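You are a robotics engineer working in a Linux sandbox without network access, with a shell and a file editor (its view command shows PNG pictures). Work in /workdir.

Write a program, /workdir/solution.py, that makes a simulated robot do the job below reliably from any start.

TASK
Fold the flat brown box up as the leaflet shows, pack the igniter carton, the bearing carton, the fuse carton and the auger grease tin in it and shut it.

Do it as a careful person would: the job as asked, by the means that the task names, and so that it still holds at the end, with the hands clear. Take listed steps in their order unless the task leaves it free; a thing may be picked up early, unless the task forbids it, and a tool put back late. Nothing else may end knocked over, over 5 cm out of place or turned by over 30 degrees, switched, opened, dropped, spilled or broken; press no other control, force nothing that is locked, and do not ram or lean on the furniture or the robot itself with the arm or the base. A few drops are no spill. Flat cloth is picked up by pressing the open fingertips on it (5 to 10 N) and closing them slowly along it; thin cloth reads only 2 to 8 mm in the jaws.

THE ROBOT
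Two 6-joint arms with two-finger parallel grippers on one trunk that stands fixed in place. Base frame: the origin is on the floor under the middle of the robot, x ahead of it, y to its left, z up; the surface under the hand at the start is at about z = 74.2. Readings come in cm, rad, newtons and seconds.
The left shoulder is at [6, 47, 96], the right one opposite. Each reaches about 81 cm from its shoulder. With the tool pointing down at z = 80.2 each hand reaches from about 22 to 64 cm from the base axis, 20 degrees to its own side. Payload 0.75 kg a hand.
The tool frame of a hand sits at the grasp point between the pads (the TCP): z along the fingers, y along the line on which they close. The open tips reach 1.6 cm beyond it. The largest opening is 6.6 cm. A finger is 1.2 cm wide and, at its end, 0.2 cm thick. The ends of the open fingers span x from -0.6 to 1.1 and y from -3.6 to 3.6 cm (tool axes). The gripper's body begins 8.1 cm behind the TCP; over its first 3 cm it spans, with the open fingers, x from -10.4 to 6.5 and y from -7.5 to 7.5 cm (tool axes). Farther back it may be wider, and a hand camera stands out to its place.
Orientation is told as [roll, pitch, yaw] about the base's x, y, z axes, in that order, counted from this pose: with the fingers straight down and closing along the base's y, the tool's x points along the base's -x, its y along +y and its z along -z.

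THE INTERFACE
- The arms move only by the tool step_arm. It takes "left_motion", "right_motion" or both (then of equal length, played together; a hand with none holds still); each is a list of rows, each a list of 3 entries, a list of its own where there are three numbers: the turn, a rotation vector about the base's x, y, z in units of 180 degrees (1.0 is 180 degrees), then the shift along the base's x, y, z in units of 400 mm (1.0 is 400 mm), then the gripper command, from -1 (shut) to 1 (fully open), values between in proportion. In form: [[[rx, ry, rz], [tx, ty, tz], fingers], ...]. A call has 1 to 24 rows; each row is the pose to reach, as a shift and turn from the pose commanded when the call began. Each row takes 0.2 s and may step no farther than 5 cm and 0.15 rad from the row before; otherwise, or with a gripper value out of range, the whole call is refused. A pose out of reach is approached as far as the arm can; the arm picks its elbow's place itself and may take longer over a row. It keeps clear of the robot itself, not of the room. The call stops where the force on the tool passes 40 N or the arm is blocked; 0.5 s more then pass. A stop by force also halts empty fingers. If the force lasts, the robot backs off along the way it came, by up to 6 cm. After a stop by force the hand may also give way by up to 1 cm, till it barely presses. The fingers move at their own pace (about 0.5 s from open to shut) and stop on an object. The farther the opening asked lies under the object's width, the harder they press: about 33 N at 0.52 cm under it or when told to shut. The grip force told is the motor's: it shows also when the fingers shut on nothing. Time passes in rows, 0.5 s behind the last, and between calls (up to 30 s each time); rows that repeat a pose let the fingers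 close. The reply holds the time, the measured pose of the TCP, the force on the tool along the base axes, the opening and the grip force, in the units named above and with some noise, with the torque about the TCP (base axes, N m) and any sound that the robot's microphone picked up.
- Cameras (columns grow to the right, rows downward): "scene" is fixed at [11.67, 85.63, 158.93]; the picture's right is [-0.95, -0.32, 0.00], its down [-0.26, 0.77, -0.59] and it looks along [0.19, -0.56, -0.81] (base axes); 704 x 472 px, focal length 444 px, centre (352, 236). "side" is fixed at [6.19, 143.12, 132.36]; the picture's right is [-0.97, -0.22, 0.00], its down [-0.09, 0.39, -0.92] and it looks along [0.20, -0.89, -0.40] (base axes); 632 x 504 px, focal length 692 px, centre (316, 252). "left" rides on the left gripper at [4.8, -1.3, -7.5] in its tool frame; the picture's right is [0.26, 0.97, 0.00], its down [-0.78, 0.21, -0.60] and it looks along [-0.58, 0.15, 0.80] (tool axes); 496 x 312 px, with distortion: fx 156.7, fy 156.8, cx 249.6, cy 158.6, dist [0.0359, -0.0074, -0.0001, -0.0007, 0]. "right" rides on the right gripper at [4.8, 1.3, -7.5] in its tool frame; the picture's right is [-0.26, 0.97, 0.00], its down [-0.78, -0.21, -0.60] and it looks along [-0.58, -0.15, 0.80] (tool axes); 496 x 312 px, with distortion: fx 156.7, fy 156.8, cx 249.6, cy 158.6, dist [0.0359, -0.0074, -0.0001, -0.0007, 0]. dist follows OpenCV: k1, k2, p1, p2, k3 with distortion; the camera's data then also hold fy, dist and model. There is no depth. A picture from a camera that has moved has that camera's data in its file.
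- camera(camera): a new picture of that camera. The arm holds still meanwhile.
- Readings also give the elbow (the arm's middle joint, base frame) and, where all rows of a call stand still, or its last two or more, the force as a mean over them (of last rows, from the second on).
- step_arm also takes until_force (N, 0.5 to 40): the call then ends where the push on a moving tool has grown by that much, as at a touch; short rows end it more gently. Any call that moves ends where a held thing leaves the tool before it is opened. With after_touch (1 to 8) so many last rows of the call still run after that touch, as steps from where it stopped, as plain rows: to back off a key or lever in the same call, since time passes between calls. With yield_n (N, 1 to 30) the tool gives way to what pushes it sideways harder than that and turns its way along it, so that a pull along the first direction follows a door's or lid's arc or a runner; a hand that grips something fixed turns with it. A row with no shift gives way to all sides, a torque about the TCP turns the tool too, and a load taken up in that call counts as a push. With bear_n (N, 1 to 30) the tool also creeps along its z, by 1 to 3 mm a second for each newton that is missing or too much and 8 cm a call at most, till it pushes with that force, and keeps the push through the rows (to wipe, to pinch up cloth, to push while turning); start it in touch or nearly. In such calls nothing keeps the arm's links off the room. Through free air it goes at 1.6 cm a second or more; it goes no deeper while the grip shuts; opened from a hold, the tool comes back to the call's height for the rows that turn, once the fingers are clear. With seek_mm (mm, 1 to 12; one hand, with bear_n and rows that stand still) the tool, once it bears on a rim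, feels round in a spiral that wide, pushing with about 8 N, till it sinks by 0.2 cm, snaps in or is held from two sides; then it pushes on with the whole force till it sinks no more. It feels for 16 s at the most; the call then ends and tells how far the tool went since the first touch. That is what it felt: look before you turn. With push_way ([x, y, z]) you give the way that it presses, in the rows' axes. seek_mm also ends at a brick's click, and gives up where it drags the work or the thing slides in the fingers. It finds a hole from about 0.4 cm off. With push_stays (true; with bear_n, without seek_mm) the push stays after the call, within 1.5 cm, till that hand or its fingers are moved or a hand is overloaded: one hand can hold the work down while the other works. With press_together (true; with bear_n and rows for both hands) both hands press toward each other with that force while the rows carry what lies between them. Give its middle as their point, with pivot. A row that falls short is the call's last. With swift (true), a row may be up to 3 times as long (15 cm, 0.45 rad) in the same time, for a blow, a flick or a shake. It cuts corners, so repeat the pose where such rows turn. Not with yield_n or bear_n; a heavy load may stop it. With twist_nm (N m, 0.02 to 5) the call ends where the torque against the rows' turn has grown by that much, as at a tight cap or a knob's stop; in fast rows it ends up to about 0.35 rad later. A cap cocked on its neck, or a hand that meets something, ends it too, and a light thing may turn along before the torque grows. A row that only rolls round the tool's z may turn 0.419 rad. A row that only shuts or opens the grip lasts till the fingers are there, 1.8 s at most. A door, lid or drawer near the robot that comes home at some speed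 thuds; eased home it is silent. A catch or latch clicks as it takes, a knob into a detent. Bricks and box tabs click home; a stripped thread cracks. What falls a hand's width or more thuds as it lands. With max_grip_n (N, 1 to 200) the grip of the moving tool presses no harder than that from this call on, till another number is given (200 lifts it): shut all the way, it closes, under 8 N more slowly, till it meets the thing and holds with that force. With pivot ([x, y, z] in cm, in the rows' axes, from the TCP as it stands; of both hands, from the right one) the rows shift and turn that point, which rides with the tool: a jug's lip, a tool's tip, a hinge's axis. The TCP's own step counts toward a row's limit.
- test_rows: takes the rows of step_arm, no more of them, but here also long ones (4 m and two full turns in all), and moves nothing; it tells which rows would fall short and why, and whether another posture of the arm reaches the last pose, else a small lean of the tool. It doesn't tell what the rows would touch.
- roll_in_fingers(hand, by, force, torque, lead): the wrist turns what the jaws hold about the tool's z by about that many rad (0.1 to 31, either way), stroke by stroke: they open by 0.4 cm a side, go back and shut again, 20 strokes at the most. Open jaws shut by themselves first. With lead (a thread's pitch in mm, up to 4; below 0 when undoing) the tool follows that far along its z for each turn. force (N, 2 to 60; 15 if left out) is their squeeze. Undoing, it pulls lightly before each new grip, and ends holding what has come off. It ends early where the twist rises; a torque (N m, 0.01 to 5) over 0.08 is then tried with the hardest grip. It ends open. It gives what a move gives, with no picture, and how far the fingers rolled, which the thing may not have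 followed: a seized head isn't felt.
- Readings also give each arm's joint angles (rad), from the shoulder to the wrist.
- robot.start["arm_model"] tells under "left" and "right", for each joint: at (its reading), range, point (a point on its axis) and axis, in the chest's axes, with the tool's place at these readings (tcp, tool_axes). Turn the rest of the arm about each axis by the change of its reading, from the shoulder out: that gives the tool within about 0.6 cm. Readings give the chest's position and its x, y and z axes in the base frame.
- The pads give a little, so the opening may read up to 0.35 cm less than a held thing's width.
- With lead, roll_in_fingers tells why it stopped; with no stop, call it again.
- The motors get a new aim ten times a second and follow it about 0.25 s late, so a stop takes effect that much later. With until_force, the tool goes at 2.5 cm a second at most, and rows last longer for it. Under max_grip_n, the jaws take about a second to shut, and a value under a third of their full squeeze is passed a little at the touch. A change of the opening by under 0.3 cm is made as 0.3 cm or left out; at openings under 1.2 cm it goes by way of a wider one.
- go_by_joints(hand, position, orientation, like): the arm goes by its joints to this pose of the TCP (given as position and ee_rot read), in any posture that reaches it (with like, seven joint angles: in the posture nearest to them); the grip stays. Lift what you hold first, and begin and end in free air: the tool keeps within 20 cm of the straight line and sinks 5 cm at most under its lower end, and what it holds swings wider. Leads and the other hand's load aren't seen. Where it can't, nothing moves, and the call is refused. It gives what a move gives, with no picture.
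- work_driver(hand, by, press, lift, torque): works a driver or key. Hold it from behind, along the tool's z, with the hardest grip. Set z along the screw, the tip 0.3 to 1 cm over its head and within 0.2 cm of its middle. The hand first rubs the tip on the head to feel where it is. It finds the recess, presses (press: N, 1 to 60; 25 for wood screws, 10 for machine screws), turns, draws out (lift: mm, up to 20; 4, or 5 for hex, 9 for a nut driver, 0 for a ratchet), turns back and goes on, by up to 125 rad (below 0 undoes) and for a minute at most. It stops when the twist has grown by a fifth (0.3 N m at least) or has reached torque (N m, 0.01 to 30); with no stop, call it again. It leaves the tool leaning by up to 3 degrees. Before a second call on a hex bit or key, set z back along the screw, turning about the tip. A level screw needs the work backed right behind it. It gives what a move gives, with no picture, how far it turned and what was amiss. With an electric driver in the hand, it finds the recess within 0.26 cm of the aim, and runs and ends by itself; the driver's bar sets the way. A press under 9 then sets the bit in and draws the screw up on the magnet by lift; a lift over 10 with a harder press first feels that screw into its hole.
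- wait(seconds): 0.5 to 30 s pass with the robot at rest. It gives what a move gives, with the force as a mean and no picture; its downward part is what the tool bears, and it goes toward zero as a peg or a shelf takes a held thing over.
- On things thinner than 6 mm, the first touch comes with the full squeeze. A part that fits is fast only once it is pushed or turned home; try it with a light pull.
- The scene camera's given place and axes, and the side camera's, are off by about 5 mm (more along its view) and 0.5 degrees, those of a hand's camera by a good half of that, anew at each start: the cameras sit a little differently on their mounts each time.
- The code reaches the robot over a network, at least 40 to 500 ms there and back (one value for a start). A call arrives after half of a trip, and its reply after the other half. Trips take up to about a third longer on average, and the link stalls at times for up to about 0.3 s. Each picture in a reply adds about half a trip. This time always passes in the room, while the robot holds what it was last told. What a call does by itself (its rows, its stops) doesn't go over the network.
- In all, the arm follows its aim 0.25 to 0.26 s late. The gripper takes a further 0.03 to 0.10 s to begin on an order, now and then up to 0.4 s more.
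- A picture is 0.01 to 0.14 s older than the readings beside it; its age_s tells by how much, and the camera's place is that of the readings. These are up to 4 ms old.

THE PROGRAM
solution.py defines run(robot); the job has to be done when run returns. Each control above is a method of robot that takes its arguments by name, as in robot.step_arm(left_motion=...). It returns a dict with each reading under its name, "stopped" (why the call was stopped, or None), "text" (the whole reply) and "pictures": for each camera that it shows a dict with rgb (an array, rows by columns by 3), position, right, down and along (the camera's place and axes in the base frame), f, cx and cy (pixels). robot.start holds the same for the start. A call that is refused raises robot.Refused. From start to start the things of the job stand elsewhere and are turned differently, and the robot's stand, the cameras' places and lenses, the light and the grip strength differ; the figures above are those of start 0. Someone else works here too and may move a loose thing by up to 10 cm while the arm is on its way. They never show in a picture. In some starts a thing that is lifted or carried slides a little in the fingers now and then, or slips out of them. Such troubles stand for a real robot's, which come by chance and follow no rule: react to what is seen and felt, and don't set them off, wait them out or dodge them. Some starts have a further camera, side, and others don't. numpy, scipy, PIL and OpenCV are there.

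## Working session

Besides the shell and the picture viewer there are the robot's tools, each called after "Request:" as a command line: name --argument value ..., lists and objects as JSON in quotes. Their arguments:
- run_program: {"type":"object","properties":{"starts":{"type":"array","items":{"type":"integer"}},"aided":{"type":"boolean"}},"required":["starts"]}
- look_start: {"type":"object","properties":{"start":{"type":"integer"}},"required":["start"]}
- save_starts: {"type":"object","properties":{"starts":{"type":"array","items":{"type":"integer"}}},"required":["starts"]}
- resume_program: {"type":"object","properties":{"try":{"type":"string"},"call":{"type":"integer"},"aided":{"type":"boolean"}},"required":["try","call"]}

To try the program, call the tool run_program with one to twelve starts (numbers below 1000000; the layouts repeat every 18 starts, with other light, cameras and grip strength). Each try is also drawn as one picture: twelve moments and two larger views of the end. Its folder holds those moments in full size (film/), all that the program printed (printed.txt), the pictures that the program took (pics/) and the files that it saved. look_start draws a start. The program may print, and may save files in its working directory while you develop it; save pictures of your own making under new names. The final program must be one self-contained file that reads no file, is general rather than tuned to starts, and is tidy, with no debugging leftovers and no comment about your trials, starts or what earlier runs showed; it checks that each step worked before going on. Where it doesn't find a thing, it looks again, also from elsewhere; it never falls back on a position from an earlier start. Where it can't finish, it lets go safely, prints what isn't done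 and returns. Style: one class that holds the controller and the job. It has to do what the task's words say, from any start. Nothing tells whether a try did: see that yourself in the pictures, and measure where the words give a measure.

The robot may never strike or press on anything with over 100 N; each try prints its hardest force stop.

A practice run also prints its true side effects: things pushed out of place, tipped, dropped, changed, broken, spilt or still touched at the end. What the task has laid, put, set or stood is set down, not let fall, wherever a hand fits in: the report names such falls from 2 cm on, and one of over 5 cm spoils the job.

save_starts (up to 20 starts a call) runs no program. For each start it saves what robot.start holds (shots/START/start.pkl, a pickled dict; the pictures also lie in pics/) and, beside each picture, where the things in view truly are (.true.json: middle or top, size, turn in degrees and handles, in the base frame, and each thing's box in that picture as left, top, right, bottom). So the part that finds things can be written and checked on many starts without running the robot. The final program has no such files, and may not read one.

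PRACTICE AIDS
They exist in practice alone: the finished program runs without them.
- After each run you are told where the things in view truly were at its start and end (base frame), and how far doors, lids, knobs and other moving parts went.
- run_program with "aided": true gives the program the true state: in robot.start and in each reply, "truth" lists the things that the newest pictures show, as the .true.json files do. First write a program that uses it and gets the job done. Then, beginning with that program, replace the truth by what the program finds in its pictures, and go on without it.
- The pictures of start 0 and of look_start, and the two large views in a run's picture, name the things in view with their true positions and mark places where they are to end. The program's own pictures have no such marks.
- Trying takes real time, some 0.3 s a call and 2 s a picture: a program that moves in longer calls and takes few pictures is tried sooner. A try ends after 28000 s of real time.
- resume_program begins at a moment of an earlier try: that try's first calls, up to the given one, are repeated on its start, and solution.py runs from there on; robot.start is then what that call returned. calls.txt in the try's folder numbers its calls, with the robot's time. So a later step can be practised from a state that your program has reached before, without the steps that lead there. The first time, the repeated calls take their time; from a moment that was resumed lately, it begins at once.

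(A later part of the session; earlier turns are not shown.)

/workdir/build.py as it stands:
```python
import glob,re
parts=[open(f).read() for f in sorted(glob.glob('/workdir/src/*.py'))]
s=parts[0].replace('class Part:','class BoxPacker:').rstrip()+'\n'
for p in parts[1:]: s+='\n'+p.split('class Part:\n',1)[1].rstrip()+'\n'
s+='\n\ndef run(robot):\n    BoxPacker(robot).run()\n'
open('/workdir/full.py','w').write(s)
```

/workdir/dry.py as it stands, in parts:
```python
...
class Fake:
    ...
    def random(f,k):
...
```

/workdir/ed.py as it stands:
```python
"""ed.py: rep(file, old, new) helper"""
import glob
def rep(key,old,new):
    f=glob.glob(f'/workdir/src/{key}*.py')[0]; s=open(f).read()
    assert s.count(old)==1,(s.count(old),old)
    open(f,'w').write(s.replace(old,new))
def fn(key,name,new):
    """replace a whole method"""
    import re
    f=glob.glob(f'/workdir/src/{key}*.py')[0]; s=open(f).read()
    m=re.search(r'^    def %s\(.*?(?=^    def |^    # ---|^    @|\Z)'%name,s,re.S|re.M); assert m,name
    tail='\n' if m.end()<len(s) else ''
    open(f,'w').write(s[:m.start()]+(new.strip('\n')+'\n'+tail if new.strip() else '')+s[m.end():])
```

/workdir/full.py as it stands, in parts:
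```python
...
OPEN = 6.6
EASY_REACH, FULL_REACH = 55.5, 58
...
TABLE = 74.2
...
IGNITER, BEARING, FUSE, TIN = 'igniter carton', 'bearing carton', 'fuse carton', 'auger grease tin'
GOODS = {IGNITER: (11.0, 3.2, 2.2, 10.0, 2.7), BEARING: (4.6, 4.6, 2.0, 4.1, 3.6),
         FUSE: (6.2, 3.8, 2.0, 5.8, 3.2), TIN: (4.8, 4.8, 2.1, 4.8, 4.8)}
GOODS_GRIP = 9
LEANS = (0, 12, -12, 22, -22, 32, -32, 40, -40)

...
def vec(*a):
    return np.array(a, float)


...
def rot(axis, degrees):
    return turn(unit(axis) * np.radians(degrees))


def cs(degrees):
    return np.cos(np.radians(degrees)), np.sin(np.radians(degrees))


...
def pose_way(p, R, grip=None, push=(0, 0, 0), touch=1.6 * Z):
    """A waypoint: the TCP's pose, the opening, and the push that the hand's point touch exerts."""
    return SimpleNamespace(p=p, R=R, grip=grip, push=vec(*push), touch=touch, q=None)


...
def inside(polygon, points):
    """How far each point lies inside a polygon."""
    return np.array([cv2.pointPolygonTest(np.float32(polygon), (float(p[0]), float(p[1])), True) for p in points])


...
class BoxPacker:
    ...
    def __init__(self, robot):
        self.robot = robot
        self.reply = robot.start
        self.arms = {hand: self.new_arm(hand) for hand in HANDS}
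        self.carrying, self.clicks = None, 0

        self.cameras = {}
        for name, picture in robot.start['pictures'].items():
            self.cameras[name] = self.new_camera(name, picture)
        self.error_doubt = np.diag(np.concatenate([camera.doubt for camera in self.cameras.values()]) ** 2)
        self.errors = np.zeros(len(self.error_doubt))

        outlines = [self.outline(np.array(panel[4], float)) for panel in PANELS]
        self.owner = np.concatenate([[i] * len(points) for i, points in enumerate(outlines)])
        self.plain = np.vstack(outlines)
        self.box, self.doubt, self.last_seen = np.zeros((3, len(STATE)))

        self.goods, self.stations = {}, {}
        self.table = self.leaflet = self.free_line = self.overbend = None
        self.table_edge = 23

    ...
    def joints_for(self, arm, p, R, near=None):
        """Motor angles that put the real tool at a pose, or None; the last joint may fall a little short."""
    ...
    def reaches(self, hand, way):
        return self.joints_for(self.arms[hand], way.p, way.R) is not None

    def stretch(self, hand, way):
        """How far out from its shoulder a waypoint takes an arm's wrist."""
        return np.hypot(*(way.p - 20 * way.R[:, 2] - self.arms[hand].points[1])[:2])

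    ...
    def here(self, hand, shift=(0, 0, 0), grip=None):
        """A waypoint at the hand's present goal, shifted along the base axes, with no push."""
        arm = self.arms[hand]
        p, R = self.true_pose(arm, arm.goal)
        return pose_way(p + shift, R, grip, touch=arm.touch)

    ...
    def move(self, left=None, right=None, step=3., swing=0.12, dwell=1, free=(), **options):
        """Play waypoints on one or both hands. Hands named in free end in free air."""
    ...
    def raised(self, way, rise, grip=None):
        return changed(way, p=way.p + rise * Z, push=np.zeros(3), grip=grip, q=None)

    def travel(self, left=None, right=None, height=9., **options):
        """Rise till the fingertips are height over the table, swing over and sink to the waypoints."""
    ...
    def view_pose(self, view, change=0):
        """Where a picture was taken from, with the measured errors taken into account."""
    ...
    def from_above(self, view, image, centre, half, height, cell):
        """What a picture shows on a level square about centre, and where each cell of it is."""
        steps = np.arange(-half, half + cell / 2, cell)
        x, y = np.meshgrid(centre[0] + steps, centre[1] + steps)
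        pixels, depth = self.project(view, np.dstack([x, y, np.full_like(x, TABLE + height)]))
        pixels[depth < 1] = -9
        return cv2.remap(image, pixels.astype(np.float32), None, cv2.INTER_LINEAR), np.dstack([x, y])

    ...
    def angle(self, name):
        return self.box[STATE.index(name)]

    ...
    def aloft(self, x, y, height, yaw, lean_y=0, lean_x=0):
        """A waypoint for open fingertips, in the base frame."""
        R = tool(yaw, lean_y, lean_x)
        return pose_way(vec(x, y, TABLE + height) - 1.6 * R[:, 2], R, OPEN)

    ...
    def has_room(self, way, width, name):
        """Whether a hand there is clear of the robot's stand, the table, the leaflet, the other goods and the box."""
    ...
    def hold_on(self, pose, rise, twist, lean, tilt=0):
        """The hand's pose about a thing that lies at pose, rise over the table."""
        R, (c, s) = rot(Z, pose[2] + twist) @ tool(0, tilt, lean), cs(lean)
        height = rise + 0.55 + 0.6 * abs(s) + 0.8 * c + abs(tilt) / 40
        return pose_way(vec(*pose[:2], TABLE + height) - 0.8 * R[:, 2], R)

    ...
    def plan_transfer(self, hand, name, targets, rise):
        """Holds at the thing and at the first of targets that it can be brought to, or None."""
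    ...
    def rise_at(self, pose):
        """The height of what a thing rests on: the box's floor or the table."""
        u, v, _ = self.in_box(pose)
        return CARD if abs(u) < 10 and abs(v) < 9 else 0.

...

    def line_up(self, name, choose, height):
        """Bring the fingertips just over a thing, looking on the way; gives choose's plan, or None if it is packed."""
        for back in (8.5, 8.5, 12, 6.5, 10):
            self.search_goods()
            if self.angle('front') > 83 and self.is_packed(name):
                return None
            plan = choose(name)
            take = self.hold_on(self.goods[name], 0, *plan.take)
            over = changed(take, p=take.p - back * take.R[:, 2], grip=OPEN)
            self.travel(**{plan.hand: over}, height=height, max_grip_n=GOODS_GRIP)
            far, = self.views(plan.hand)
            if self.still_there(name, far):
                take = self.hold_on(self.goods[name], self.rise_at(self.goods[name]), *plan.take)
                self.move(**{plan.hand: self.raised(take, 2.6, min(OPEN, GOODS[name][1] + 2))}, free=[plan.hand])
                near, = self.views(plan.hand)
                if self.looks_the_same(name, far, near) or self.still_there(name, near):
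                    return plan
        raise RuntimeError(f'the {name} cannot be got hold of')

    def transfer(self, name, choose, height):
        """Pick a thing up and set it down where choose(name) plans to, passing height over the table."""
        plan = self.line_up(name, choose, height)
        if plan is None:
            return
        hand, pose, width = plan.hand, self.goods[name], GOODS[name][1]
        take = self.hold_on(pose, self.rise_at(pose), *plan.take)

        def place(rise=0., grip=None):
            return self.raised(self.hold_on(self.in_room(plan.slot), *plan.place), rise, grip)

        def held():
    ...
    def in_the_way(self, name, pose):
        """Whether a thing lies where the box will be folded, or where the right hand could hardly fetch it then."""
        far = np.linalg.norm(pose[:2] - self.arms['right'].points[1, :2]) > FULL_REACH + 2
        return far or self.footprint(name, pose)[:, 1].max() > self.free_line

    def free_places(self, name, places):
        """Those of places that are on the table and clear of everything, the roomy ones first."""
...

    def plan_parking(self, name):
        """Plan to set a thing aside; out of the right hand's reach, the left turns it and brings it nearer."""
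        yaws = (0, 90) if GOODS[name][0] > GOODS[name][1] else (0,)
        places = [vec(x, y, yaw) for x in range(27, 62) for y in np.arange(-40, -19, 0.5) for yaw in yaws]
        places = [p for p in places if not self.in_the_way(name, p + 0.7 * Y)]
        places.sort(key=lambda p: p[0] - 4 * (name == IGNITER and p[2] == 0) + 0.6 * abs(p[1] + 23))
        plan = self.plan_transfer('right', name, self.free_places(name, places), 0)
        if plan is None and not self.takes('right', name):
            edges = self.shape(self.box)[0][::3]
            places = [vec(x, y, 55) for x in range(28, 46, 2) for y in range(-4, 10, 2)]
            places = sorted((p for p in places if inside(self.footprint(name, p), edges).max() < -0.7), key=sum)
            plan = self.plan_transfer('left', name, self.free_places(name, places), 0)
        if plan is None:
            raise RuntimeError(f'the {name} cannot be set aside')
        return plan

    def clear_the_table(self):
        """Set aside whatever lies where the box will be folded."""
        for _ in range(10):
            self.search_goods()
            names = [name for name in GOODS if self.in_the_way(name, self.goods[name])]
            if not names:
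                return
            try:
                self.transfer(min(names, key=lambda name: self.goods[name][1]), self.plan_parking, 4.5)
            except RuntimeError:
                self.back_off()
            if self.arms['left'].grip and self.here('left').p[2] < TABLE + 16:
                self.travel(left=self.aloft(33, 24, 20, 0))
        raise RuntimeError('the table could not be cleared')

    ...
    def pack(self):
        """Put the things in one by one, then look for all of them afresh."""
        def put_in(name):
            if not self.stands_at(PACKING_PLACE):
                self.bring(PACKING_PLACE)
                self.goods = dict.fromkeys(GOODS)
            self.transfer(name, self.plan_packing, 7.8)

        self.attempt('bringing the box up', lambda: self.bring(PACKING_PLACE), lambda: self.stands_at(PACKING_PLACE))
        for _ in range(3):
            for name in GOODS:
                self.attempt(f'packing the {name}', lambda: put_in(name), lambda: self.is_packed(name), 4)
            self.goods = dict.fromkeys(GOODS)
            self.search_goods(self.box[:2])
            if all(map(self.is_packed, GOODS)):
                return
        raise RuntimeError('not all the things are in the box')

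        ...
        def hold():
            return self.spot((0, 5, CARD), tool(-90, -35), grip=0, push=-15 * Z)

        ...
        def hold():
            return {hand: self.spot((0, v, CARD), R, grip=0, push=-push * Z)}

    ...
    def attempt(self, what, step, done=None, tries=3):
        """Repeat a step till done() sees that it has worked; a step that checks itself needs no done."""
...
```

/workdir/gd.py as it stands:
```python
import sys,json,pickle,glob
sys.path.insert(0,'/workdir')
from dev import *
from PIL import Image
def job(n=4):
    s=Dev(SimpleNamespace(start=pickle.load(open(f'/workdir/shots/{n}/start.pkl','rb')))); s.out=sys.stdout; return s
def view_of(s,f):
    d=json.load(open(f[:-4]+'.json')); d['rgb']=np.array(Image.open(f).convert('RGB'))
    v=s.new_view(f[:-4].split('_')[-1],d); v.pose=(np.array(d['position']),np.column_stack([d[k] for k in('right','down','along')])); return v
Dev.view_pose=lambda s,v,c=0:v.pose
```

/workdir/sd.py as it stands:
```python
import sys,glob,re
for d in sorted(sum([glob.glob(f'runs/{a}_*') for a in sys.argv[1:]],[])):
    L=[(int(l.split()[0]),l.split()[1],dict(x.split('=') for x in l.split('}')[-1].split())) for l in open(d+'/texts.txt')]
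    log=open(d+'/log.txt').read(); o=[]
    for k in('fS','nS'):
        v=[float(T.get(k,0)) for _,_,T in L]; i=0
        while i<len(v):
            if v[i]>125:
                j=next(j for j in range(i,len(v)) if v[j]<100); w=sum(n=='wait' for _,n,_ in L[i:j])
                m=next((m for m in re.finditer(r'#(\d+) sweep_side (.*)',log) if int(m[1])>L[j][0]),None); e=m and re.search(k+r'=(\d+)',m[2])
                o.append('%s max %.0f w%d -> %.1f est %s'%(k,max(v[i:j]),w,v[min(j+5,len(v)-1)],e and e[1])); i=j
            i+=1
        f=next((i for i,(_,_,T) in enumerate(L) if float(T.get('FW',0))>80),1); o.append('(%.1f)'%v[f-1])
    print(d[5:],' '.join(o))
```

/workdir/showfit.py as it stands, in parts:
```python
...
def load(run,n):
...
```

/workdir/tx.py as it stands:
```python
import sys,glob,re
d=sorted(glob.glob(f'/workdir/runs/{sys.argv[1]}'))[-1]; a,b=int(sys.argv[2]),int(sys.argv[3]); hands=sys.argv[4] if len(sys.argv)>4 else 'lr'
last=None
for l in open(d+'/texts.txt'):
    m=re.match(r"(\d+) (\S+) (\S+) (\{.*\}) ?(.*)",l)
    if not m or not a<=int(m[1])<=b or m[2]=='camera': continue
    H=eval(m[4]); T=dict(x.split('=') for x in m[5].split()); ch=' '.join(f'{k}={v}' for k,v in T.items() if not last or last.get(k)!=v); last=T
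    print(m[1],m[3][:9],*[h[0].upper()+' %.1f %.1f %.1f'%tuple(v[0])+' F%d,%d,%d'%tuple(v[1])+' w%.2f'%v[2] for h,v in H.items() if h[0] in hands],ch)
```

```bash
cd /workdir && cat runs/083_start138/log.txt | cut -c1-250; python3 tx.py 083_start138 24 52 r | cut -c1-120; python3 sd.py 083 | cut -c1-160; grep -c "UNLIKE" runs/083_*/log.txt | tr '\n' ' '; grep -h "MISS\|TROUBLE" runs/083_*/log.txt | cut -c1-170
```

```text
resume None 0.012
== prepare saved 12 clock None real 20
   >> 31 stopped in row 14 (right hand): the held thing left the tool; the commanded pose is now the measured one
FAILED RuntimeError('the fuse carton is not to be seen') ['clear_the_table:1055', 'search_goods:943']
x=40.1 y=10.2 yaw=23
25 play R -2.6 -27.4 9.3 F-4,-3,0 w6.60 x=40.1 y=10.2 yaw=23
27 play R -3.2 -27.4 3.1 F0,0,2 w5.75 
29 play R -3.1 -27.4 0.5 F-5,-2,1 w5.75 
30 play R -2.8 -27.4 0.6 F-4,-2,1 w3.71 
31 play R -27.0 -30.2 4.4 F-1,0,0 w1.02 
32 play R -27.0 -30.2 4.4 F-1,1,1 w0.00 
33 play R -26.8 -30.4 5.2 F1,0,-3 w1.50 
34 play R -26.8 -30.4 5.2 F1,-1,-3 w1.50 
35 play R -26.9 -31.3 13.1 F1,0,-3 w1.50 
36 play R -22.5 -27.4 24.8 F-3,-3,-1 w6.60 
38 play R -26.0 -34.5 23.7 F4,3,1 w6.60 
40 play R -19.1 -39.5 24.3 F-3,-1,-1 w6.60 
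42 play R -8.4 -24.8 24.3 F-4,-4,-1 w6.60 
44 play R -8.7 -24.7 23.6 F2,3,0 w6.60 
45 play R -8.7 -24.7 23.6 F2,1,-2 w6.60 
47 play R -16.3 -12.4 24.1 F-4,-4,-2 w6.60 
49 play R -9.1 -15.7 23.8 F5,4,1 w6.60 
51 play R -12.9 -5.1 24.1 F-4,-5,-2 w6.60 
083_start127 fS max 148 w4 -> 88.2 est 90 (88.5) nS max 151 w4 -> 89.8 est 90 (87.4)
083_start130 fS max 147 w4 -> 87.8 est 89 (88.1) nS max 151 w4 -> 90.1 est 90 (88.6)
083_start131 fS max 146 w4 -> 86.5 est 88 (86.8) nS max 149 w4 -> 88.9 est 89 (87.4)
083_start132 fS max 147 w4 -> 87.5 est 89 (87.8) nS max 152 w4 -> 90.6 est 91 (87.3)
083_start133 fS max 149 w2 -> 87.7 est 89 (87.7) nS max 150 w2 -> 88.2 est 89 (85.9)
083_start134 fS max 146 w4 -> 87.0 est 88 (87.3) nS max 151 w4 -> 89.7 est 90 (86.4)
083_start135 fS max 148 w4 -> 87.9 est 89 (88.2) nS max 151 w1 -> 87.4 est 89 (85.5)
083_start136 fS max 146 w4 -> 86.9 est 88 (87.1) nS max 150 w4 -> 89.7 est 87 (87.3)
083_start137 fS max 147 w4 -> 87.6 est 89 (87.9) nS max 150 w4 -> 89.4 est 89 (87.0)
083_start138 (0.0) (0.0)
083_start139 fS max 147 w4 -> 87.5 est 89 (87.8) nS max 147 w4 -> 87.4 est 88 (85.8)
083_start140 fS max 147 w4 -> 87.5 est 89 (87.8) nS max 154 w1 -> 87.4 est 88 (85.2)
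runs/083_start127/log.txt:0 runs/083_start130/log.txt:0 runs/083_start131/log.txt:0 runs/083_start132/log.txt:0 runs/083_start133/log.txt:0 runs/083_start134/log.txt:0 runs/083_start135/log.txt:2 runs/083_start136/log.txt:1 runs/083_start137/log.txt:1 runs/083_start138/log.txt:0 runs/083_start139/log.txt:1 runs/083_start140/log.txt:0 TROUBLE 662 stopped in row 5 (right hand): the held thing left the tool; the commanded pose is now the ['<lambda>:1088', 'put_in:1083', 'transfer:1007', 'approach:424', '
TROUBLE 570 stopped in row 6 (right hand): the held thing left the tool; the commanded pose is now the ['<lambda>:1088', 'put_in:1083', 'transfer:1007', 'approach:424', '
   >> MISS 56 fuse carton z78.7 [ 43.67 -10.7   82.87] None [53.3, -7.5, 75.2]
TROUBLE 552 stopped in row 5 (right hand): the held thing left the tool; the commanded pose is now the ['<lambda>:1088', 'put_in:1083', 'transfer:1007', 'approach:424', '
TROUBLE 586 stopped in row 5 (right hand): the held thing left the tool; the commanded pose is now the ['<lambda>:1088', 'put_in:1083', 'transfer:1007', 'approach:424', '
   >> MISS 601 fuse carton z79.1 [ 44.5  -29.44 149.04] [ 47.02 -37.63 146.31] [46.7, -37.8, 75.2]
   >> MISS 28 igniter carton z79.0 [ 40.88 -10.66  23.88] None [36.0, -14.8, 75.3]
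   >> MISS 28 igniter carton z78.8 [27.91 -7.69  6.09] None [29.0, -14.4, 75.3]
```

```bash
cd /workdir && ls runs/083_start138/pics | tail -22 | tr '\n' ' '; ls runs/079_start110/pics | tail -22 | tr '\n' ' '; cat mont.py; grep -h "held thing left.*transfer" runs/*/log.txt | cut -c1-60 | wc -l; ls -d runs/*/log.txt | wc -l; tail -4 runs/079_start110/log.txt | cut -c1-200
```

```text
030_right.json 030_right.png 033_right.json 033_right.png 035_right.json 035_right.png 047_right.json 047_right.png 050_right.json 050_right.png 052_right.json 052_right.png 055_right.json 055_right.png 059_right.json 059_right.png 062_right.json 062_right.png 064_right.json 064_right.png 067_right.json 067_right.png 013_left.json 013_left.png 014_right.json 014_right.png 017_right.json 017_right.png 029_right.json 029_right.png 031_right.json 031_right.png 034_right.json 034_right.png 036_right.json 036_right.png 040_right.json 040_right.png 042_right.json 042_right.png 045_right.json 045_right.png 047_right.json 047_right.png import sys,glob
from PIL import Image, ImageDraw
# usage: mont.py cols scale [crop l,t,r,b] files...
cols=int(sys.argv[1]); sc=float(sys.argv[2]); fs=sys.argv[3:]; crop=None
if ',' in fs[0]: crop=tuple(map(int,fs[0].split(','))); fs=fs[1:]
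ims=[]
for f in fs:
    im=Image.open(f).convert('RGB')
    if crop and not f.endswith(('left.png','right.png')): im=im.crop(crop)
    if f.endswith(('left.png','right.png')): im=im.rotate(180)
    im=im.resize((int(im.width*sc),int(im.height*sc)),Image.LANCZOS).point(lambda v:int(255*(v/255)**0.75))
    ImageDraw.Draw(im).text((3,3),f.split('/')[-1][:-4],fill=(255,255,0)); ims.append(im)
w=max(i.width for i in ims);h=max(i.height for i in ims)
M=Image.new('RGB',(w*cols,h*((len(ims)+cols-1)//cols)))
for i,im in enumerate(ims): M.paste(im,((i%cols)*w,(i//cols)*h))
M.save('/workdir/pics/a.png'); print(M.size)
7
148
37 step_arm tcp [30.5  -0.32 99.78] z [-0.25  0.26 -0.93] y [0.06 0.97 0.25] w 6.58 F [-1.9 -3.3 -1.7] 0.1 {'centre': [42.8, -17.2, 75.8], 'yaw': 121.0, 'tilt': 90, 'n': 37} None
38 camera tcp [30.5  -0.32 99.78] z [-0.25  0.26 -0.93] y [0.06 0.97 0.25] w 6.58 F [-1.9 -3.3 -1.7] None {'centre': [42.8, -17.2, 75.8], 'yaw': 121.0, 'tilt': 90, 'n': 38} None
FAILED RuntimeError('the igniter carton is not to be seen') ['clear_the_table:1031', 'search_goods:940']
x=34.2 y=27.7 yaw=3.72
```

```bash
cd /workdir && python3 mont.py 2 1.3 runs/083_start138/pics/052_right.png runs/083_start138/pics/059_right.png runs/083_start138/pics/055_right.png runs/079_start110/pics/036_right.png; for f in $(grep -l "held thing left.*transfer" runs/*/log.txt); do n=$(grep "held thing left.*transfer" $f | head -1| cut -d' ' -f2); d=$(basename $(dirname $f)); echo $d; python3 tx.py $d $((n-1)) $n r | cut -c1-60; done
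```

```text
(1288, 810)
073_start12
743 play R 19.9 -19.2 0.7 F-3,-2,2 w4.56 x=34.3 y=-4.2 yaw=-
744 play R 17.9 -13.2 6.9 F0,1,0 w2.69 
073_start6
550 play R -5.1 -33.5 0.5 F1,2,2 w3.15 x=34.1 y=-4.1 yaw=-3.
551 play R 0.6 -24.2 8.0 F1,2,0 w0.05 
076_start18
614 play R -5.6 -18.8 0.7 F-1,-2,3 w4.56 x=34.5 y=-3.6 yaw=-
615 play R -2.0 -13.2 8.7 F0,1,1 w2.80 
083_start131
661 play R 2.0 -19.2 0.5 F1,0,4 w4.72 x=34.3 y=-4.1 yaw=-2.9
662 play R 3.2 -15.5 8.3 F0,0,0 w2.12 
083_start132
569 play R -6.2 -25.8 0.6 F-1,-1,2 w4.56 x=34 y=-4.4 yaw=-3.
570 play R 0.6 -14.3 8.4 F0,0,0 w2.50 
083_start136
551 play R 1.1 -31.7 0.7 F2,0,7 w4.56 x=33.9 y=-4 yaw=-2.93 
552 play R 4.7 -25.6 8.1 F1,1,0 w1.84 
```

View /workdir/pics/a.png

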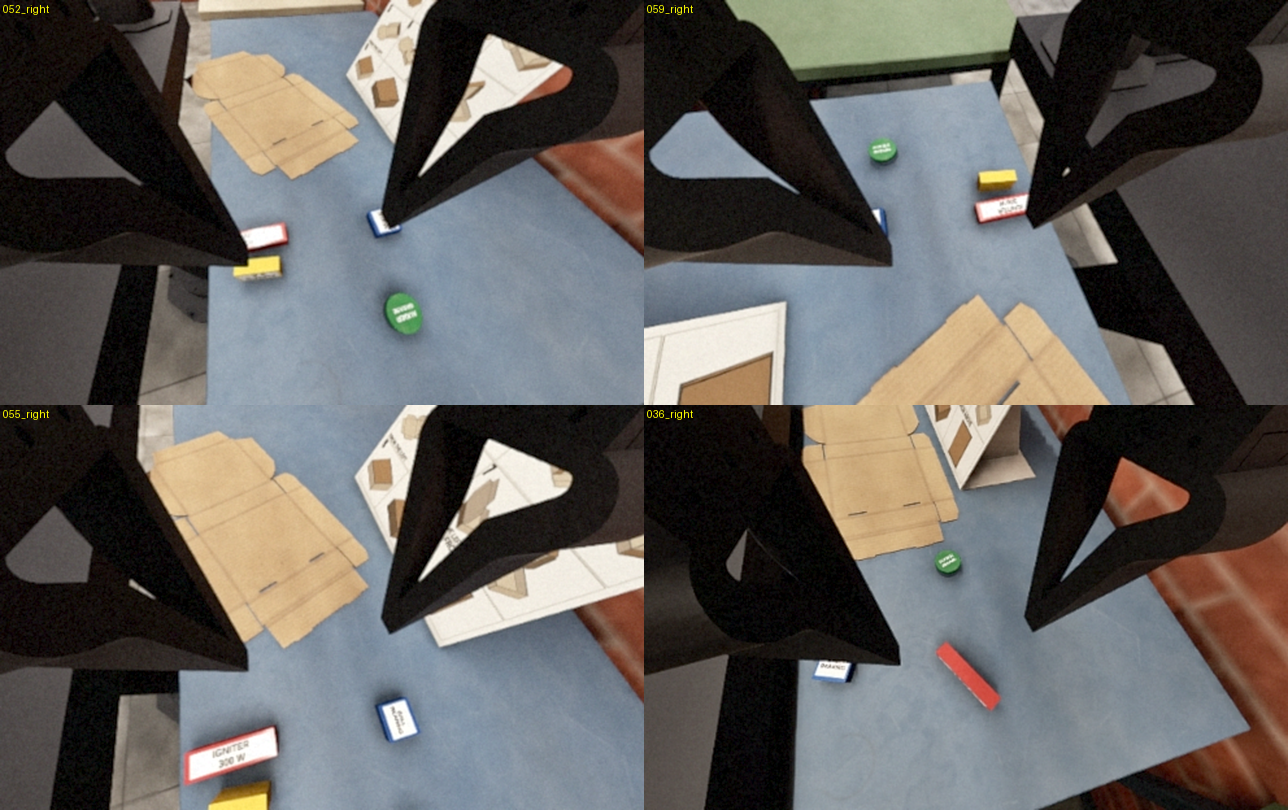

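```bash
cd /workdir && cat gt2.py | head -40; cat ncc.py; python3 - <<'EOF'
import pickle
for f in('gt.pkl','gt2.pkl','pairs.pkl'):
    P=pickle.load(open('/workdir/'+f,'rb')); print(f,len(P),type(P[0]),[type(x).__name__ for x in P[0]])
EOF
```

```text
from gd import *
import multiprocessing as mp
s=job(); R=pickle.load(open('gt.pkl','rb'))
def one(x):
    f,name,a,b=x
    if not(a or b): return x
    c=(a or b)[1:3]
    return f,name,a,min(s.sightings(view_of(s,f),name,c,9,0),default=None)
if __name__=='__main__':
    cv2.setNumThreads(1); R=mp.Pool(2).map(one,R,8); pickle.dump(R,open('gt2.pkl','wb'))
    for name in GOODS:
        r=[x for x in R if x[1]==name]
        d=np.array([np.r_[np.hypot(a[1]-b[1],a[2]-b[2]),abs((a[3]-b[3]+45)%90-45)] for _,_,a,b in r if a and b])
        print(name,'both',len(d),'old only',sum(bool(a and not b) for _,_,a,b in r),'new only',sum(bool(b and not a) for _,_,a,b in r),np.percentile(d,[50,95,100],axis=0).T.ravel())
from dev import *
import re
class R: start=pickle.load(open('shots/4/start.pkl','rb'))
from PIL import Image
s=BoxPacker(R); s.view_pose=lambda v,c=0:v.pose
pairs=[]
for d in sorted(glob.glob('runs/081_*'))+sorted(glob.glob('runs/080_*')):
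    calls=[l.split()[-1] for l in open(d+'/calls.txt')]
    fs=[f for f in sorted(glob.glob(f'{d}/pics/*.png'),key=lambda f:int(f.split('/')[-1].split('_')[0])) if '/000_' not in f]
    idx=[i for i,c in enumerate(calls) if c=='camera']; F=dict(zip(idx,fs))
    def view(f):
        J=json.load(open(f[:-4]+'.json')); J['rgb']=np.array(Image.open(f).convert('RGB'))
        v=s.new_view('right',J); v.pose=(np.array(J['position']),np.column_stack([J[k] for k in('right','down','along')])); return v
    for i in idx:
        if calls[i-3:i+2]==['step_arm','camera','step_arm','camera','step_arm'] and F[i][-9:]==F[i-2][-9:]=='right.png' or calls[i-3:i+2]==['step_arm','camera','step_arm','camera','step_arm'] and F[i][-8:]==F[i-2][-8:]=='left.png':
            pa,pb=(np.array(json.load(open(F[k][:-4]+'.json'))['position']) for k in(i-2,i))
            if np.linalg.norm(pa-pb)<8 and pb[2]<90:
                a,b=view(F[i-2]),view(F[i]); J=json.load(open(F[i][:-4]+'.json'))
                c=b.pose[0]+b.pose[1]@vec(0,.2,1)*10
                best=[(np.linalg.norm(p[:2]-c[:2]),n,p) for n in GOODS for p in [s.find_good([a],n,c,9,0)] if p is not None]
                if best: _,n,p=min(best,key=lambda x:x[0]); pairs.append((d[5:]+':%d'%(i+1),n,p,*[SimpleNamespace(K=v.K,rgb=v.rgb.astype('f2'),pose=v.pose) for v in(a,b)]))
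pickle.dump(pairs,open('pairs.pkl','wb')); print(len(pairs))
gt.pkl 5980 <class 'tuple'> ['str', 'str', 'tuple', 'tuple']
gt2.pkl 5980 <class 'tuple'> ['str', 'str', 'tuple', 'tuple']
pairs.pkl 124 <class 'tuple'> ['str', 'str', 'ndarray', 'SimpleNamespace', 'SimpleNamespace']
```

```bash
cd /workdir && cat gd.py; cat > hs.py <<'EOF'
from gd import *
s=job(); R=pickle.load(open('gt2.pkl','rb')); g=np.random.default_rng(0)
rows=[]
for name in GOODS:
    r=[x for x in R if x[1]==name and x[3] and np.linalg.norm(np.array(json.load(open(x[0][:-4]+'.json'))['position'])-(x[3][1],x[3][2],TABLE))<32]
    o=[]; ims=[]
    for k in g.permutation(len(r))[:60]:
        f,_,_,b=r[k]; v=view_of(s,f); rgb,_=s.from_above(v,v.rgb,b[1:3],7,GOODS[name][2],.12)
        hsv=cv2.cvtColor(rgb+8,cv2.COLOR_RGB2HSV); H,S,V=hsv.transpose(2,0,1)
        h0={IGNITER:0,BEARING:220,FUSE:50,TIN:130}[name]; dh=(H-h0+180)%360-180
        m=(np.abs(dh)<30)&(V>50); top=m&(S>=np.percentile(S[m],97 if name in(BEARING,FUSE) else 70)) if m.sum()>20 else m
        table=(np.abs(H-212)<15)&(V>50); card=(np.abs(H-34)<8)&(V>50)
        o.append([np.median(dh[top])+h0,np.median(S[top]),np.median(V[top]),np.median(S[table]) if table.sum()>500 else np.nan,np.median(S[card]) if card.sum()>2000 else np.nan])
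    print(name,len(r)); print(np.nanpercentile(o,[3,50,97],axis=0).T.round(2).tolist())
for f,c,h in(('runs/083_start138/pics/059_right.png',(31,-28.1),3.8),('runs/083_start138/pics/052_right.png',(31,-28.1),3.8),('runs/079_start110/pics/036_right.png',(42.8,-17.2),3.2)):
    v=view_of(s,f); rgb,_=s.from_above(v,v.rgb,c,7,h,.12); hsv=cv2.cvtColor(rgb+8,cv2.COLOR_RGB2HSV); k=np.argsort(hsv[...,1].ravel()*(hsv[...,2].ravel()>90))[-500:]; print(np.median(hsv.reshape(-1,3)[k],0))
EOF
python3 hs.py 2>&1 | grep -v Warn
```

```text
import sys,json,pickle,glob
sys.path.insert(0,'/workdir')
from dev import *
from PIL import Image
def job(n=4):
    s=Dev(SimpleNamespace(start=pickle.load(open(f'/workdir/shots/{n}/start.pkl','rb')))); s.out=sys.stdout; return s
def view_of(s,f):
    d=json.load(open(f[:-4]+'.json')); d['rgb']=np.array(Image.open(f).convert('RGB'))
    v=s.new_view(f[:-4].split('_')[-1],d); v.pose=(np.array(d['position']),np.column_stack([d[k] for k in('right','down','along')])); return v
Dev.view_pose=lambda s,v,c=0:v.pose
igniter carton 137
[[-2.04, 2.94, 25.86], [0.43, 0.63, 0.84], [71.68, 140.19, 179.32], [0.11, 0.2, 0.53], [0.17, 0.39, 0.53]]
bearing carton 195
[[215.9, 218.83, 222.61], [0.29, 0.66, 0.76], [57.21, 119.29, 183.57], [0.08, 0.2, 0.41], [0.12, 0.43, 0.56]]
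fuse carton 194
[[25.37, 41.3, 52.57], [0.43, 0.78, 0.86], [62.37, 102.47, 219.94], [0.1, 0.22, 0.3], [0.27, 0.43, 0.53]]
auger grease tin 152
[[117.33, 124.75, 133.81], [0.35, 0.53, 0.59], [87.6, 130.27, 192.04], [0.1, 0.19, 0.31], [0.46, 0.51, 0.53]]
[ 39.94   0.81 123.55]
[ 50.01   0.64 260.23]
[  3.9    0.75 203.99]
```

```bash
cd /workdir && rm -rf src_083 && cp -r src src_083 && cat > e1.py <<'EOF'
from ed import *
rep('0','''GOODS_GRIP = 9
''','''# The hue of each one's body, how far that may vary, and its least saturation.
COLOURS = {IGNITER: (0, 15, 0.5), BEARING: (220, 20, 0.5), FUSE: (50, 16, 0.58), TIN: (125, 30, 0.4)}
GOODS_GRIP = 9
''')
rep('0','''        self.goods, self.stations = {}, {}
''','''        self.goods, self.stations, self.tumbled = {}, {}, set()
''')
fn('2','find_good','''
    def bodies(self, view, name, centre, half, rise):
        """Misfit, x, y, yaw and height of a thing told by its colour alone, on whichever face it rests."""
        (hue, spread, least), cell, eye = COLOURS[name], 0.12, self.view_pose(view)[0]
        for upright in range(3):
            size = list(GOODS[name][:3])
            height = size.pop(upright)
            rgb, places = self.from_above(view, view.rgb, centre, half, rise + height, cell)
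            h, s, v = cv2.cvtColor(rgb + 8, cv2.COLOR_RGB2HSV).transpose(2, 0, 1)
            mask = (np.abs((h - hue + 180) % 360 - 180) < spread) & (s > least) & (v > 50)
            for contour in cv2.findContours(mask.astype(np.uint8), cv2.RETR_EXTERNAL, cv2.CHAIN_APPROX_SIMPLE)[0]:
                middle, sides, yaw = cv2.minAreaRect(contour)
                middle, yaw = places[0, 0] + cell * np.array(middle), yaw + 90 * (sides[1] > sides[0])
                flank = (eye[:2] - middle) * height / (eye[2] - TABLE - rise)
                added = np.abs(flank @ rot(Z, yaw)[:2, :2])
                misfit = np.abs(np.sort(sides)[::-1] * cell - added - size).sum()
                if misfit < 1.2 and added[1] < 0.45 * height and inside(self.table, [middle])[0] > 0:
                    yield (misfit, *(middle - flank / 2), yaw, height)

    def best_sighting(self, finder, views, *search):
        """What a finder makes of the view that shows the thing best, or None."""
        found = [(misfit + np.linalg.norm(self.view_pose(view)[0] - (x, y, TABLE)) / 40, x, y, *rest)
                 for view in views for misfit, x, y, *rest in finder(view, *search)]
        return np.array(min(found)[1:]) if found else None

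    def find_good(self, views, name, centre, half, rise=0.):
        """Where a thing lies flat (x, y, yaw), or None. One that has tumbled may lie on its label."""
        pose = self.best_sighting(self.sightings, views, name, centre, half, rise)
        if pose is None and name in self.tumbled:
            body = self.best_sighting(self.bodies, views, name, centre, half, rise)
            if body is not None and body[3] == GOODS[name][2]:
                return body[:3]
        return pose
''')
fn('3','holds','''
    def easy_joints(self, hand, way, reach):
        """Joint angles for a waypoint that leave the arm room to move, or None."""
        q = self.joints_for(self.arms[hand], way.p, way.R) if self.stretch(hand, way) <= reach else None
        return None if q is None or abs(q[5]) > 2.8 or q[4] < 0.3 else q

    def holds(self, hand, name, pose, rise, slack, leans=LEANS, tilt=0, reach=EASY_REACH):
        """Ways for a hand to hold a thing that lies at pose: twist, lean, tilt and joint angles, the best first."""
        length, width = GOODS[name][:2]
        for lean in leans:
            found = []
            for twist in range(0, 360, 20 if name == TIN else 90 if length == width else 180):
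                way = self.hold_on(pose, rise, twist, lean, tilt)
                q = self.easy_joints(hand, way, reach)
                if q is not None and self.has_room(way, min(OPEN, width + slack), name):
                    found.append((abs(q[5]) + 2 * abs(q[3]), twist, lean, tilt, q))
            yield from (hold[1:] for hold in sorted(found, key=lambda hold: hold[0]))
''')
fn('3','search_goods','''
    def lost(self):
        return [name for name, pose in self.goods.items() if pose is None]

    def search_goods(self, near=(30, -24)):
        """Look for lost things from one place after another. One that shows no label may have tumbled."""
        places = ((30, -24, 90, -15), (42, -16, 90, -15), (30, -8, 0, 0, -15), (30, -32, 0, 0, -15),
                  (30, 0, 0, 15, -15), (42, -16, -90, 15), (38, -8, 90, 20), (38, -34, 90, -5))
        for height in (24, 22, 20):
            views = []
            for x, y, *turned in sorted(places, key=lambda place: np.hypot(place[0] - near[0], place[1] - near[1])):
                if not self.lost():
                    return
                self.travel(right=self.aloft(x, y, height, *turned))
                views += self.views('right')
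                self.goods.update({name: self.find_good(views[-1:], name, (42, -12), 38) for name in self.lost()})
            for name in self.lost():
                self.tumbled.add(name)
                body = self.best_sighting(self.bodies, views, name, (42, -12), 38, 0)
                if body is not None and body[3] > GOODS[name][2]:
                    self.lay_flat(name, body[:3], body[3])
        if self.lost():
            raise RuntimeError(f'the {self.lost()[0]} is not to be seen')

    def plan_tipping(self, name, height, lean):
        """A waypoint that holds a standing thing aslant on its lower edge, over a free place, or None."""
        thickness = GOODS[name][2]
        for place, side, twist in product(self.parking_places(name), (90, -90), (0, 180)):
            toward = vec(*cs(place[2] + side), 0)
            edge, R = vec(*place[:2], TABLE) - height / 2 * toward, rot(np.cross(Z, toward), 45)
            way = self.hold_on(np.r_[(edge - thickness / 2 * toward)[:2], place[2]], height - 2, twist, lean)
            way = pose_way(edge + R @ (way.p - edge), R @ way.R)
            if self.easy_joints('right', way, EASY_REACH) is not None and self.has_room(way, thickness + 1.2, name):
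                return way

    def lay_flat(self, name, pose, height):
        """Take a thing that stands on edge by its top, and tip it over at a free place."""
        (_, width, thickness, *_), rise = GOODS[name], self.rise_at(pose) + height - 2
        for twist, lean, *_ in self.holds('right', name, pose, rise, thickness + 3 - width, reach=FULL_REACH):
            tipped = None if twist % 180 else self.plan_tipping(name, height, lean)
            if tipped:
                break
        else:
            raise RuntimeError(f'the {name} cannot be laid flat')
        take = self.hold_on(pose, rise, twist, lean)
        self.travel(right=self.raised(take, 2.6, thickness + 3), max_grip_n=GOODS_GRIP)
        self.move(right=take, step=1.5, free=['right'])
        self.move(right=self.raised(take, 0, 0), dwell=7)
        if abs(self.arms['right'].width - thickness) > 0.6:
            raise RuntimeError(f'the {name} is not between the fingers')
        self.travel(right=self.raised(tipped, 1.2), height=rise + self.carrying_height())
        self.move(right=tipped, step=0.5)
        self.move(right=self.raised(tipped, 0, thickness + 1.2), dwell=3)
        self.move(right=self.here('right', -4 * tipped.R[:, 2]), step=0.5)

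    def carrying_height(self):
        """How high the fingertips take a load over the other things, and over the box once its walls stand."""
        return 7.8 if self.angle('front') > 83 else 4.5
''')
rep('3','def line_up(self, name, choose, height):','def line_up(self, name, choose):')
rep('3','height=height, max_grip_n=GOODS_GRIP)','height=self.carrying_height(), max_grip_n=GOODS_GRIP)')
rep('3','''    def transfer(self, name, choose, height):
        """Pick a thing up and set it down where choose(name) plans to, passing height over the table."""
        plan = self.line_up(name, choose, height)
''','''    def transfer(self, name, choose):
        """Pick a thing up and set it down where choose(name) plans to."""
        plan, height = self.line_up(name, choose), self.carrying_height()
''')
rep('3','''    def plan_parking(self, name):
        """Plan to set a thing aside; out of the right hand's reach, the left turns it and brings it nearer."""
        yaws''','''    def parking_places(self, name):
        """The free places out of the box's way, the handy ones first."""
        yaws''')
rep('3','''        plan = self.plan_transfer('right', name, self.free_places(name, places), 0)
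        if plan is None and''','''        return self.free_places(name, places)

    def plan_parking(self, name):
        """Plan to set a thing aside; out of the right hand's reach, the left turns it and brings it nearer."""
        plan = self.plan_transfer('right', name, self.parking_places(name), 0)
        if plan is None and''')
rep('3','''            self.search_goods()
            names = [name for name in GOODS if self.in_the_way(name, self.goods[name])]''','''            self.attempt('finding the things', self.search_goods)
            names = [name for name in GOODS if self.in_the_way(name, self.goods[name])]''')
rep('3','self.plan_parking, 4.5)','self.plan_parking)')
rep('3','self.plan_packing, 7.8)','self.plan_packing)')
rep('3','''            self.search_goods(self.box[:2])
''','''            self.attempt('finding the things', lambda: self.search_goods(self.box[:2]))
''')
rep('3','''        for place, side, twist in product(self.parking_places(name), (90, -90), (0, 180)):
            toward = vec(*cs(place[2] + side), 0)
            edge, R = vec(*place[:2], TABLE) - height / 2 * toward, rot(np.cross(Z, toward), 45)
            way = self.hold_on(np.r_[(edge - thickness / 2 * toward)[:2], place[2]], height - 2, twist, lean)
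            way = pose_way(edge + R @ (way.p - edge), R @ way.R)
            if self.easy_joints('right', way, EASY_REACH) is not None and self.has_room(way, thickness + 1.2, name):
                return way
''','''        for place in self.parking_places(name):
            for side, twist in ((90, 0), (90, 180), (-90, 0), (-90, 180)):
                toward = vec(*cs(place[2] + side), 0)
                edge, R = vec(*place[:2], TABLE) - height / 2 * toward, rot(np.cross(Z, toward), 45)
                way = self.hold_on(np.r_[(edge - thickness / 2 * toward)[:2], place[2]], height - 2, twist, lean)
                way = pose_way(edge + R @ (way.p - edge), R @ way.R)
                if self.easy_joints('right', way, EASY_REACH) is not None and self.has_room(way, thickness + 1, name):
                    return way
        return None
''')
rep('3','thickness + 1.2), dwell=3)','thickness + 1), dwell=3)')
EOF
python3 e1.py && python3 build.py && awk 'length>120' full.py; cat > bd.py <<'EOF'
from gd import *
s=job(); s.table=np.float32([(20,-60),(80,-60),(80,60),(20,60)])
for d,name,fs in(('083_start138',FUSE,'047 050 052 055 059 062 064 067'),('079_start110',IGNITER,'034 036 040 042 045 047')):
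    for k in fs.split():
        v=view_of(s,f'runs/{d}/pics/{k}_right.png'); t=time.time()
        print(d,k,v.pose[0].round(),{n[:4]:np.round(sorted(s.bodies(v,n,(42,-12),38,0)),1).tolist() for n in GOODS},round(time.time()-t,2))
places = ((30, -24, 90, -15), (42, -16, 90, -15), (30, -8, 0, 0, -15), (30, -32, 0, 0, -15),(30, 0, 0, 15, -15), (42, -16, -90, 15), (38, -8, 90, 20), (38, -34, 90, -5))
print([[int(s.reaches('right',s.aloft(x,y,h,*t))) for x,y,*t in places] for h in(24,22,20)])
EOF
python3 bd.py
```

```text
083_start138 047 [ 29. -27. 109.] {'igni': [], 'bear': [], 'fuse': [[0.6, 29.0, -26.9, 170.5, 3.8]], 'auge': []} 0.31
083_start138 050 [ 28. -31. 109.] {'igni': [], 'bear': [], 'fuse': [], 'auge': []} 0.26
083_start138 052 [ 36. -38. 108.] {'igni': [], 'bear': [], 'fuse': [], 'auge': []} 0.23
083_start138 055 [ 41. -19. 109.] {'igni': [], 'bear': [[1.1, 48.7, -23.4, 63.4, 4.6], [1.1, 48.7, -23.4, 63.4, 4.6]], 'fuse': [], 'auge': []} 0.26
083_start138 059 [ 43. -14. 109.] {'igni': [], 'bear': [], 'fuse': [], 'auge': []} 0.25
083_start138 062 [ 28.  -7. 109.] {'igni': [], 'bear': [], 'fuse': [], 'auge': []} 0.23
083_start138 064 [ 37. -16. 105.] {'igni': [], 'bear': [], 'fuse': [], 'auge': []} 0.25
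083_start138 067 [ 28.  -1. 110.] {'igni': [], 'bear': [], 'fuse': [], 'auge': []} 0.23
079_start110 034 [ 36. -38. 108.] {'igni': [[1.2, 43.0, -16.5, 111.2, 3.2]], 'bear': [], 'fuse': [], 'auge': []} 0.24
079_start110 036 [ 40. -19. 108.] {'igni': [[0.2, 41.7, -17.7, 116.6, 3.2], [1.2, 41.7, -17.7, 116.6, 2.2]], 'bear': [], 'fuse': [], 'auge': []} 0.24
079_start110 040 [ 44. -14. 108.] {'igni': [[0.3, 41.1, -17.4, 117.7, 3.2], [1.1, 41.0, -17.5, 117.3, 2.2]], 'bear': [], 'fuse': [], 'auge': []} 0.23
079_start110 042 [ 28.  -7. 109.] {'igni': [], 'bear': [], 'fuse': [], 'auge': []} 0.24
079_start110 045 [ 36. -16. 105.] {'igni': [], 'bear': [], 'fuse': [], 'auge': []} 0.26
079_start110 047 [ 28.  -2. 109.] {'igni': [], 'bear': [], 'fuse': [], 'auge': [[1.1, 42.3, 0.8, 90.0, 4.8], [1.1, 42.3, 0.8, 90.0, 4.8]]} 0.24
[[1, 1, 1, 1, 1, 1, 1, 1], [1, 1, 1, 1, 1, 1, 1, 1], [1, 1, 1, 1, 1, 1, 1, 1]]
```

```bash
cd /workdir && cat > e1.py <<'EOF'
from ed import *
rep('2','''    def bodies(self, view, name, centre, half, rise):
        """Misfit, x, y, yaw and height of a thing told by its colour alone, on whichever face it rests."""
''','''    def bodies(self, view, name, centre, half, rise, most=1.2):
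        """Misfit, x, y, yaw and height of a thing told by its colour alone, on whichever face it rests.

        The flank that faces the camera adds to the outline; the more of it there is, the less can be told."""
''')
rep('2','''                if misfit < 1.2 and added[1] < 0.45 * height and inside(self.table, [middle])[0] > 0:
''','''                misfit += 4 * max(0, added[1] / height - 0.4)
                if misfit < most and inside(self.table, [middle])[0] > 0:
''')
rep('3','''                body = self.best_sighting(self.bodies, views, name, (42, -12), 38, 0)
                if body is not None and body[3] > GOODS[name][2]:
                    self.lay_flat(name, body[:3], body[3])
''','''                glimpse = self.best_sighting(self.bodies, views, name, (42, -12), 38, 0, 4)
                if glimpse is not None:
                    self.inspect(name, *glimpse[:2])
''')
rep('3','''    def plan_tipping(''','''    def inspect(self, name, x, y):
        """Look straight down on a thing that has tumbled, and lay it flat if it stands on edge."""
        self.travel(right=self.aloft(np.clip(x + 1, 29, 46), min(y + 3, 0), 18, 90, -15))
        body = self.best_sighting(self.bodies, self.views('right'), name, (x, y), 10, 0, 1.8)
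        if body is not None and body[3] > GOODS[name][2]:
            self.lay_flat(name, body[:3], body[3])
        elif body is not None:
            self.goods[name] = body[:3]

    def plan_tipping(''')
EOF
python3 e1.py && python3 build.py && awk 'length>120' full.py; sed -i 's/(42,-12),38,0)),1)/(42,-12),38,0,4))[:1],1)/; s/for n in GOODS}/for n in [name]}/' bd.py; cat >> bd.py <<'EOF'
for y in range(-42,6,6): print(y,[int(s.reaches('right',s.aloft(x,min(y+3,0),18,90,-15))) for x in(29,34,38,42,44,46,48,50)])
EOF
python3 bd.py
```

```text
083_start138 047 [ 29. -27. 109.] {'fuse': [[0.6, 29.0, -26.9, 170.5, 3.8]]} 0.09
083_start138 050 [ 28. -31. 109.] {'fuse': [[1.3, 30.2, -25.6, 170.5, 3.8]]} 0.06
083_start138 052 [ 36. -38. 108.] {'fuse': [[2.1, 29.8, -25.6, 165.7, 3.8]]} 0.06
083_start138 055 [ 41. -19. 109.] {'fuse': [[1.5, 29.0, -26.6, 164.7, 3.8]]} 0.06
083_start138 059 [ 43. -14. 109.] {'fuse': [[1.5, 29.3, -26.7, 172.9, 2.0]]} 0.06
083_start138 062 [ 28.  -7. 109.] {'fuse': [[1.4, 29.1, -26.7, 180.0, 3.8]]} 0.06
083_start138 064 [ 37. -16. 105.] {'fuse': []} 0.07
083_start138 067 [ 28.  -1. 110.] {'fuse': [[1.6, 29.5, -27.0, 180.0, 3.8]]} 0.07
079_start110 034 [ 36. -38. 108.] {'igni': [[1.2, 43.0, -16.5, 111.2, 3.2]]} 0.07
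079_start110 036 [ 40. -19. 108.] {'igni': [[0.2, 41.7, -17.7, 116.6, 3.2]]} 0.08
079_start110 040 [ 44. -14. 108.] {'igni': [[0.3, 41.1, -17.4, 117.7, 3.2]]} 0.07
079_start110 042 [ 28.  -7. 109.] {'igni': [[1.4, 41.5, -19.4, 118.3, 2.2]]} 0.06
079_start110 045 [ 36. -16. 105.] {'igni': []} 0.06
079_start110 047 [ 28.  -2. 109.] {'igni': []} 0.06
[[1, 1, 1, 1, 1, 1, 1, 1], [1, 1, 1, 1, 1, 1, 1, 1], [1, 1, 1, 1, 1, 1, 1, 1]]
-42 [1, 1, 1, 1, 1, 1, 1, 1]
-36 [1, 1, 1, 1, 1, 1, 1, 1]
-30 [1, 1, 1, 1, 1, 1, 1, 1]
-24 [1, 1, 1, 1, 1, 1, 1, 1]
-18 [1, 1, 1, 1, 1, 1, 1, 1]
-12 [1, 1, 1, 1, 1, 0, 0, 0]
-6 [1, 1, 0, 0, 0, 0, 0, 0]
0 [1, 0, 0, 0, 0, 0, 0, 0]
```

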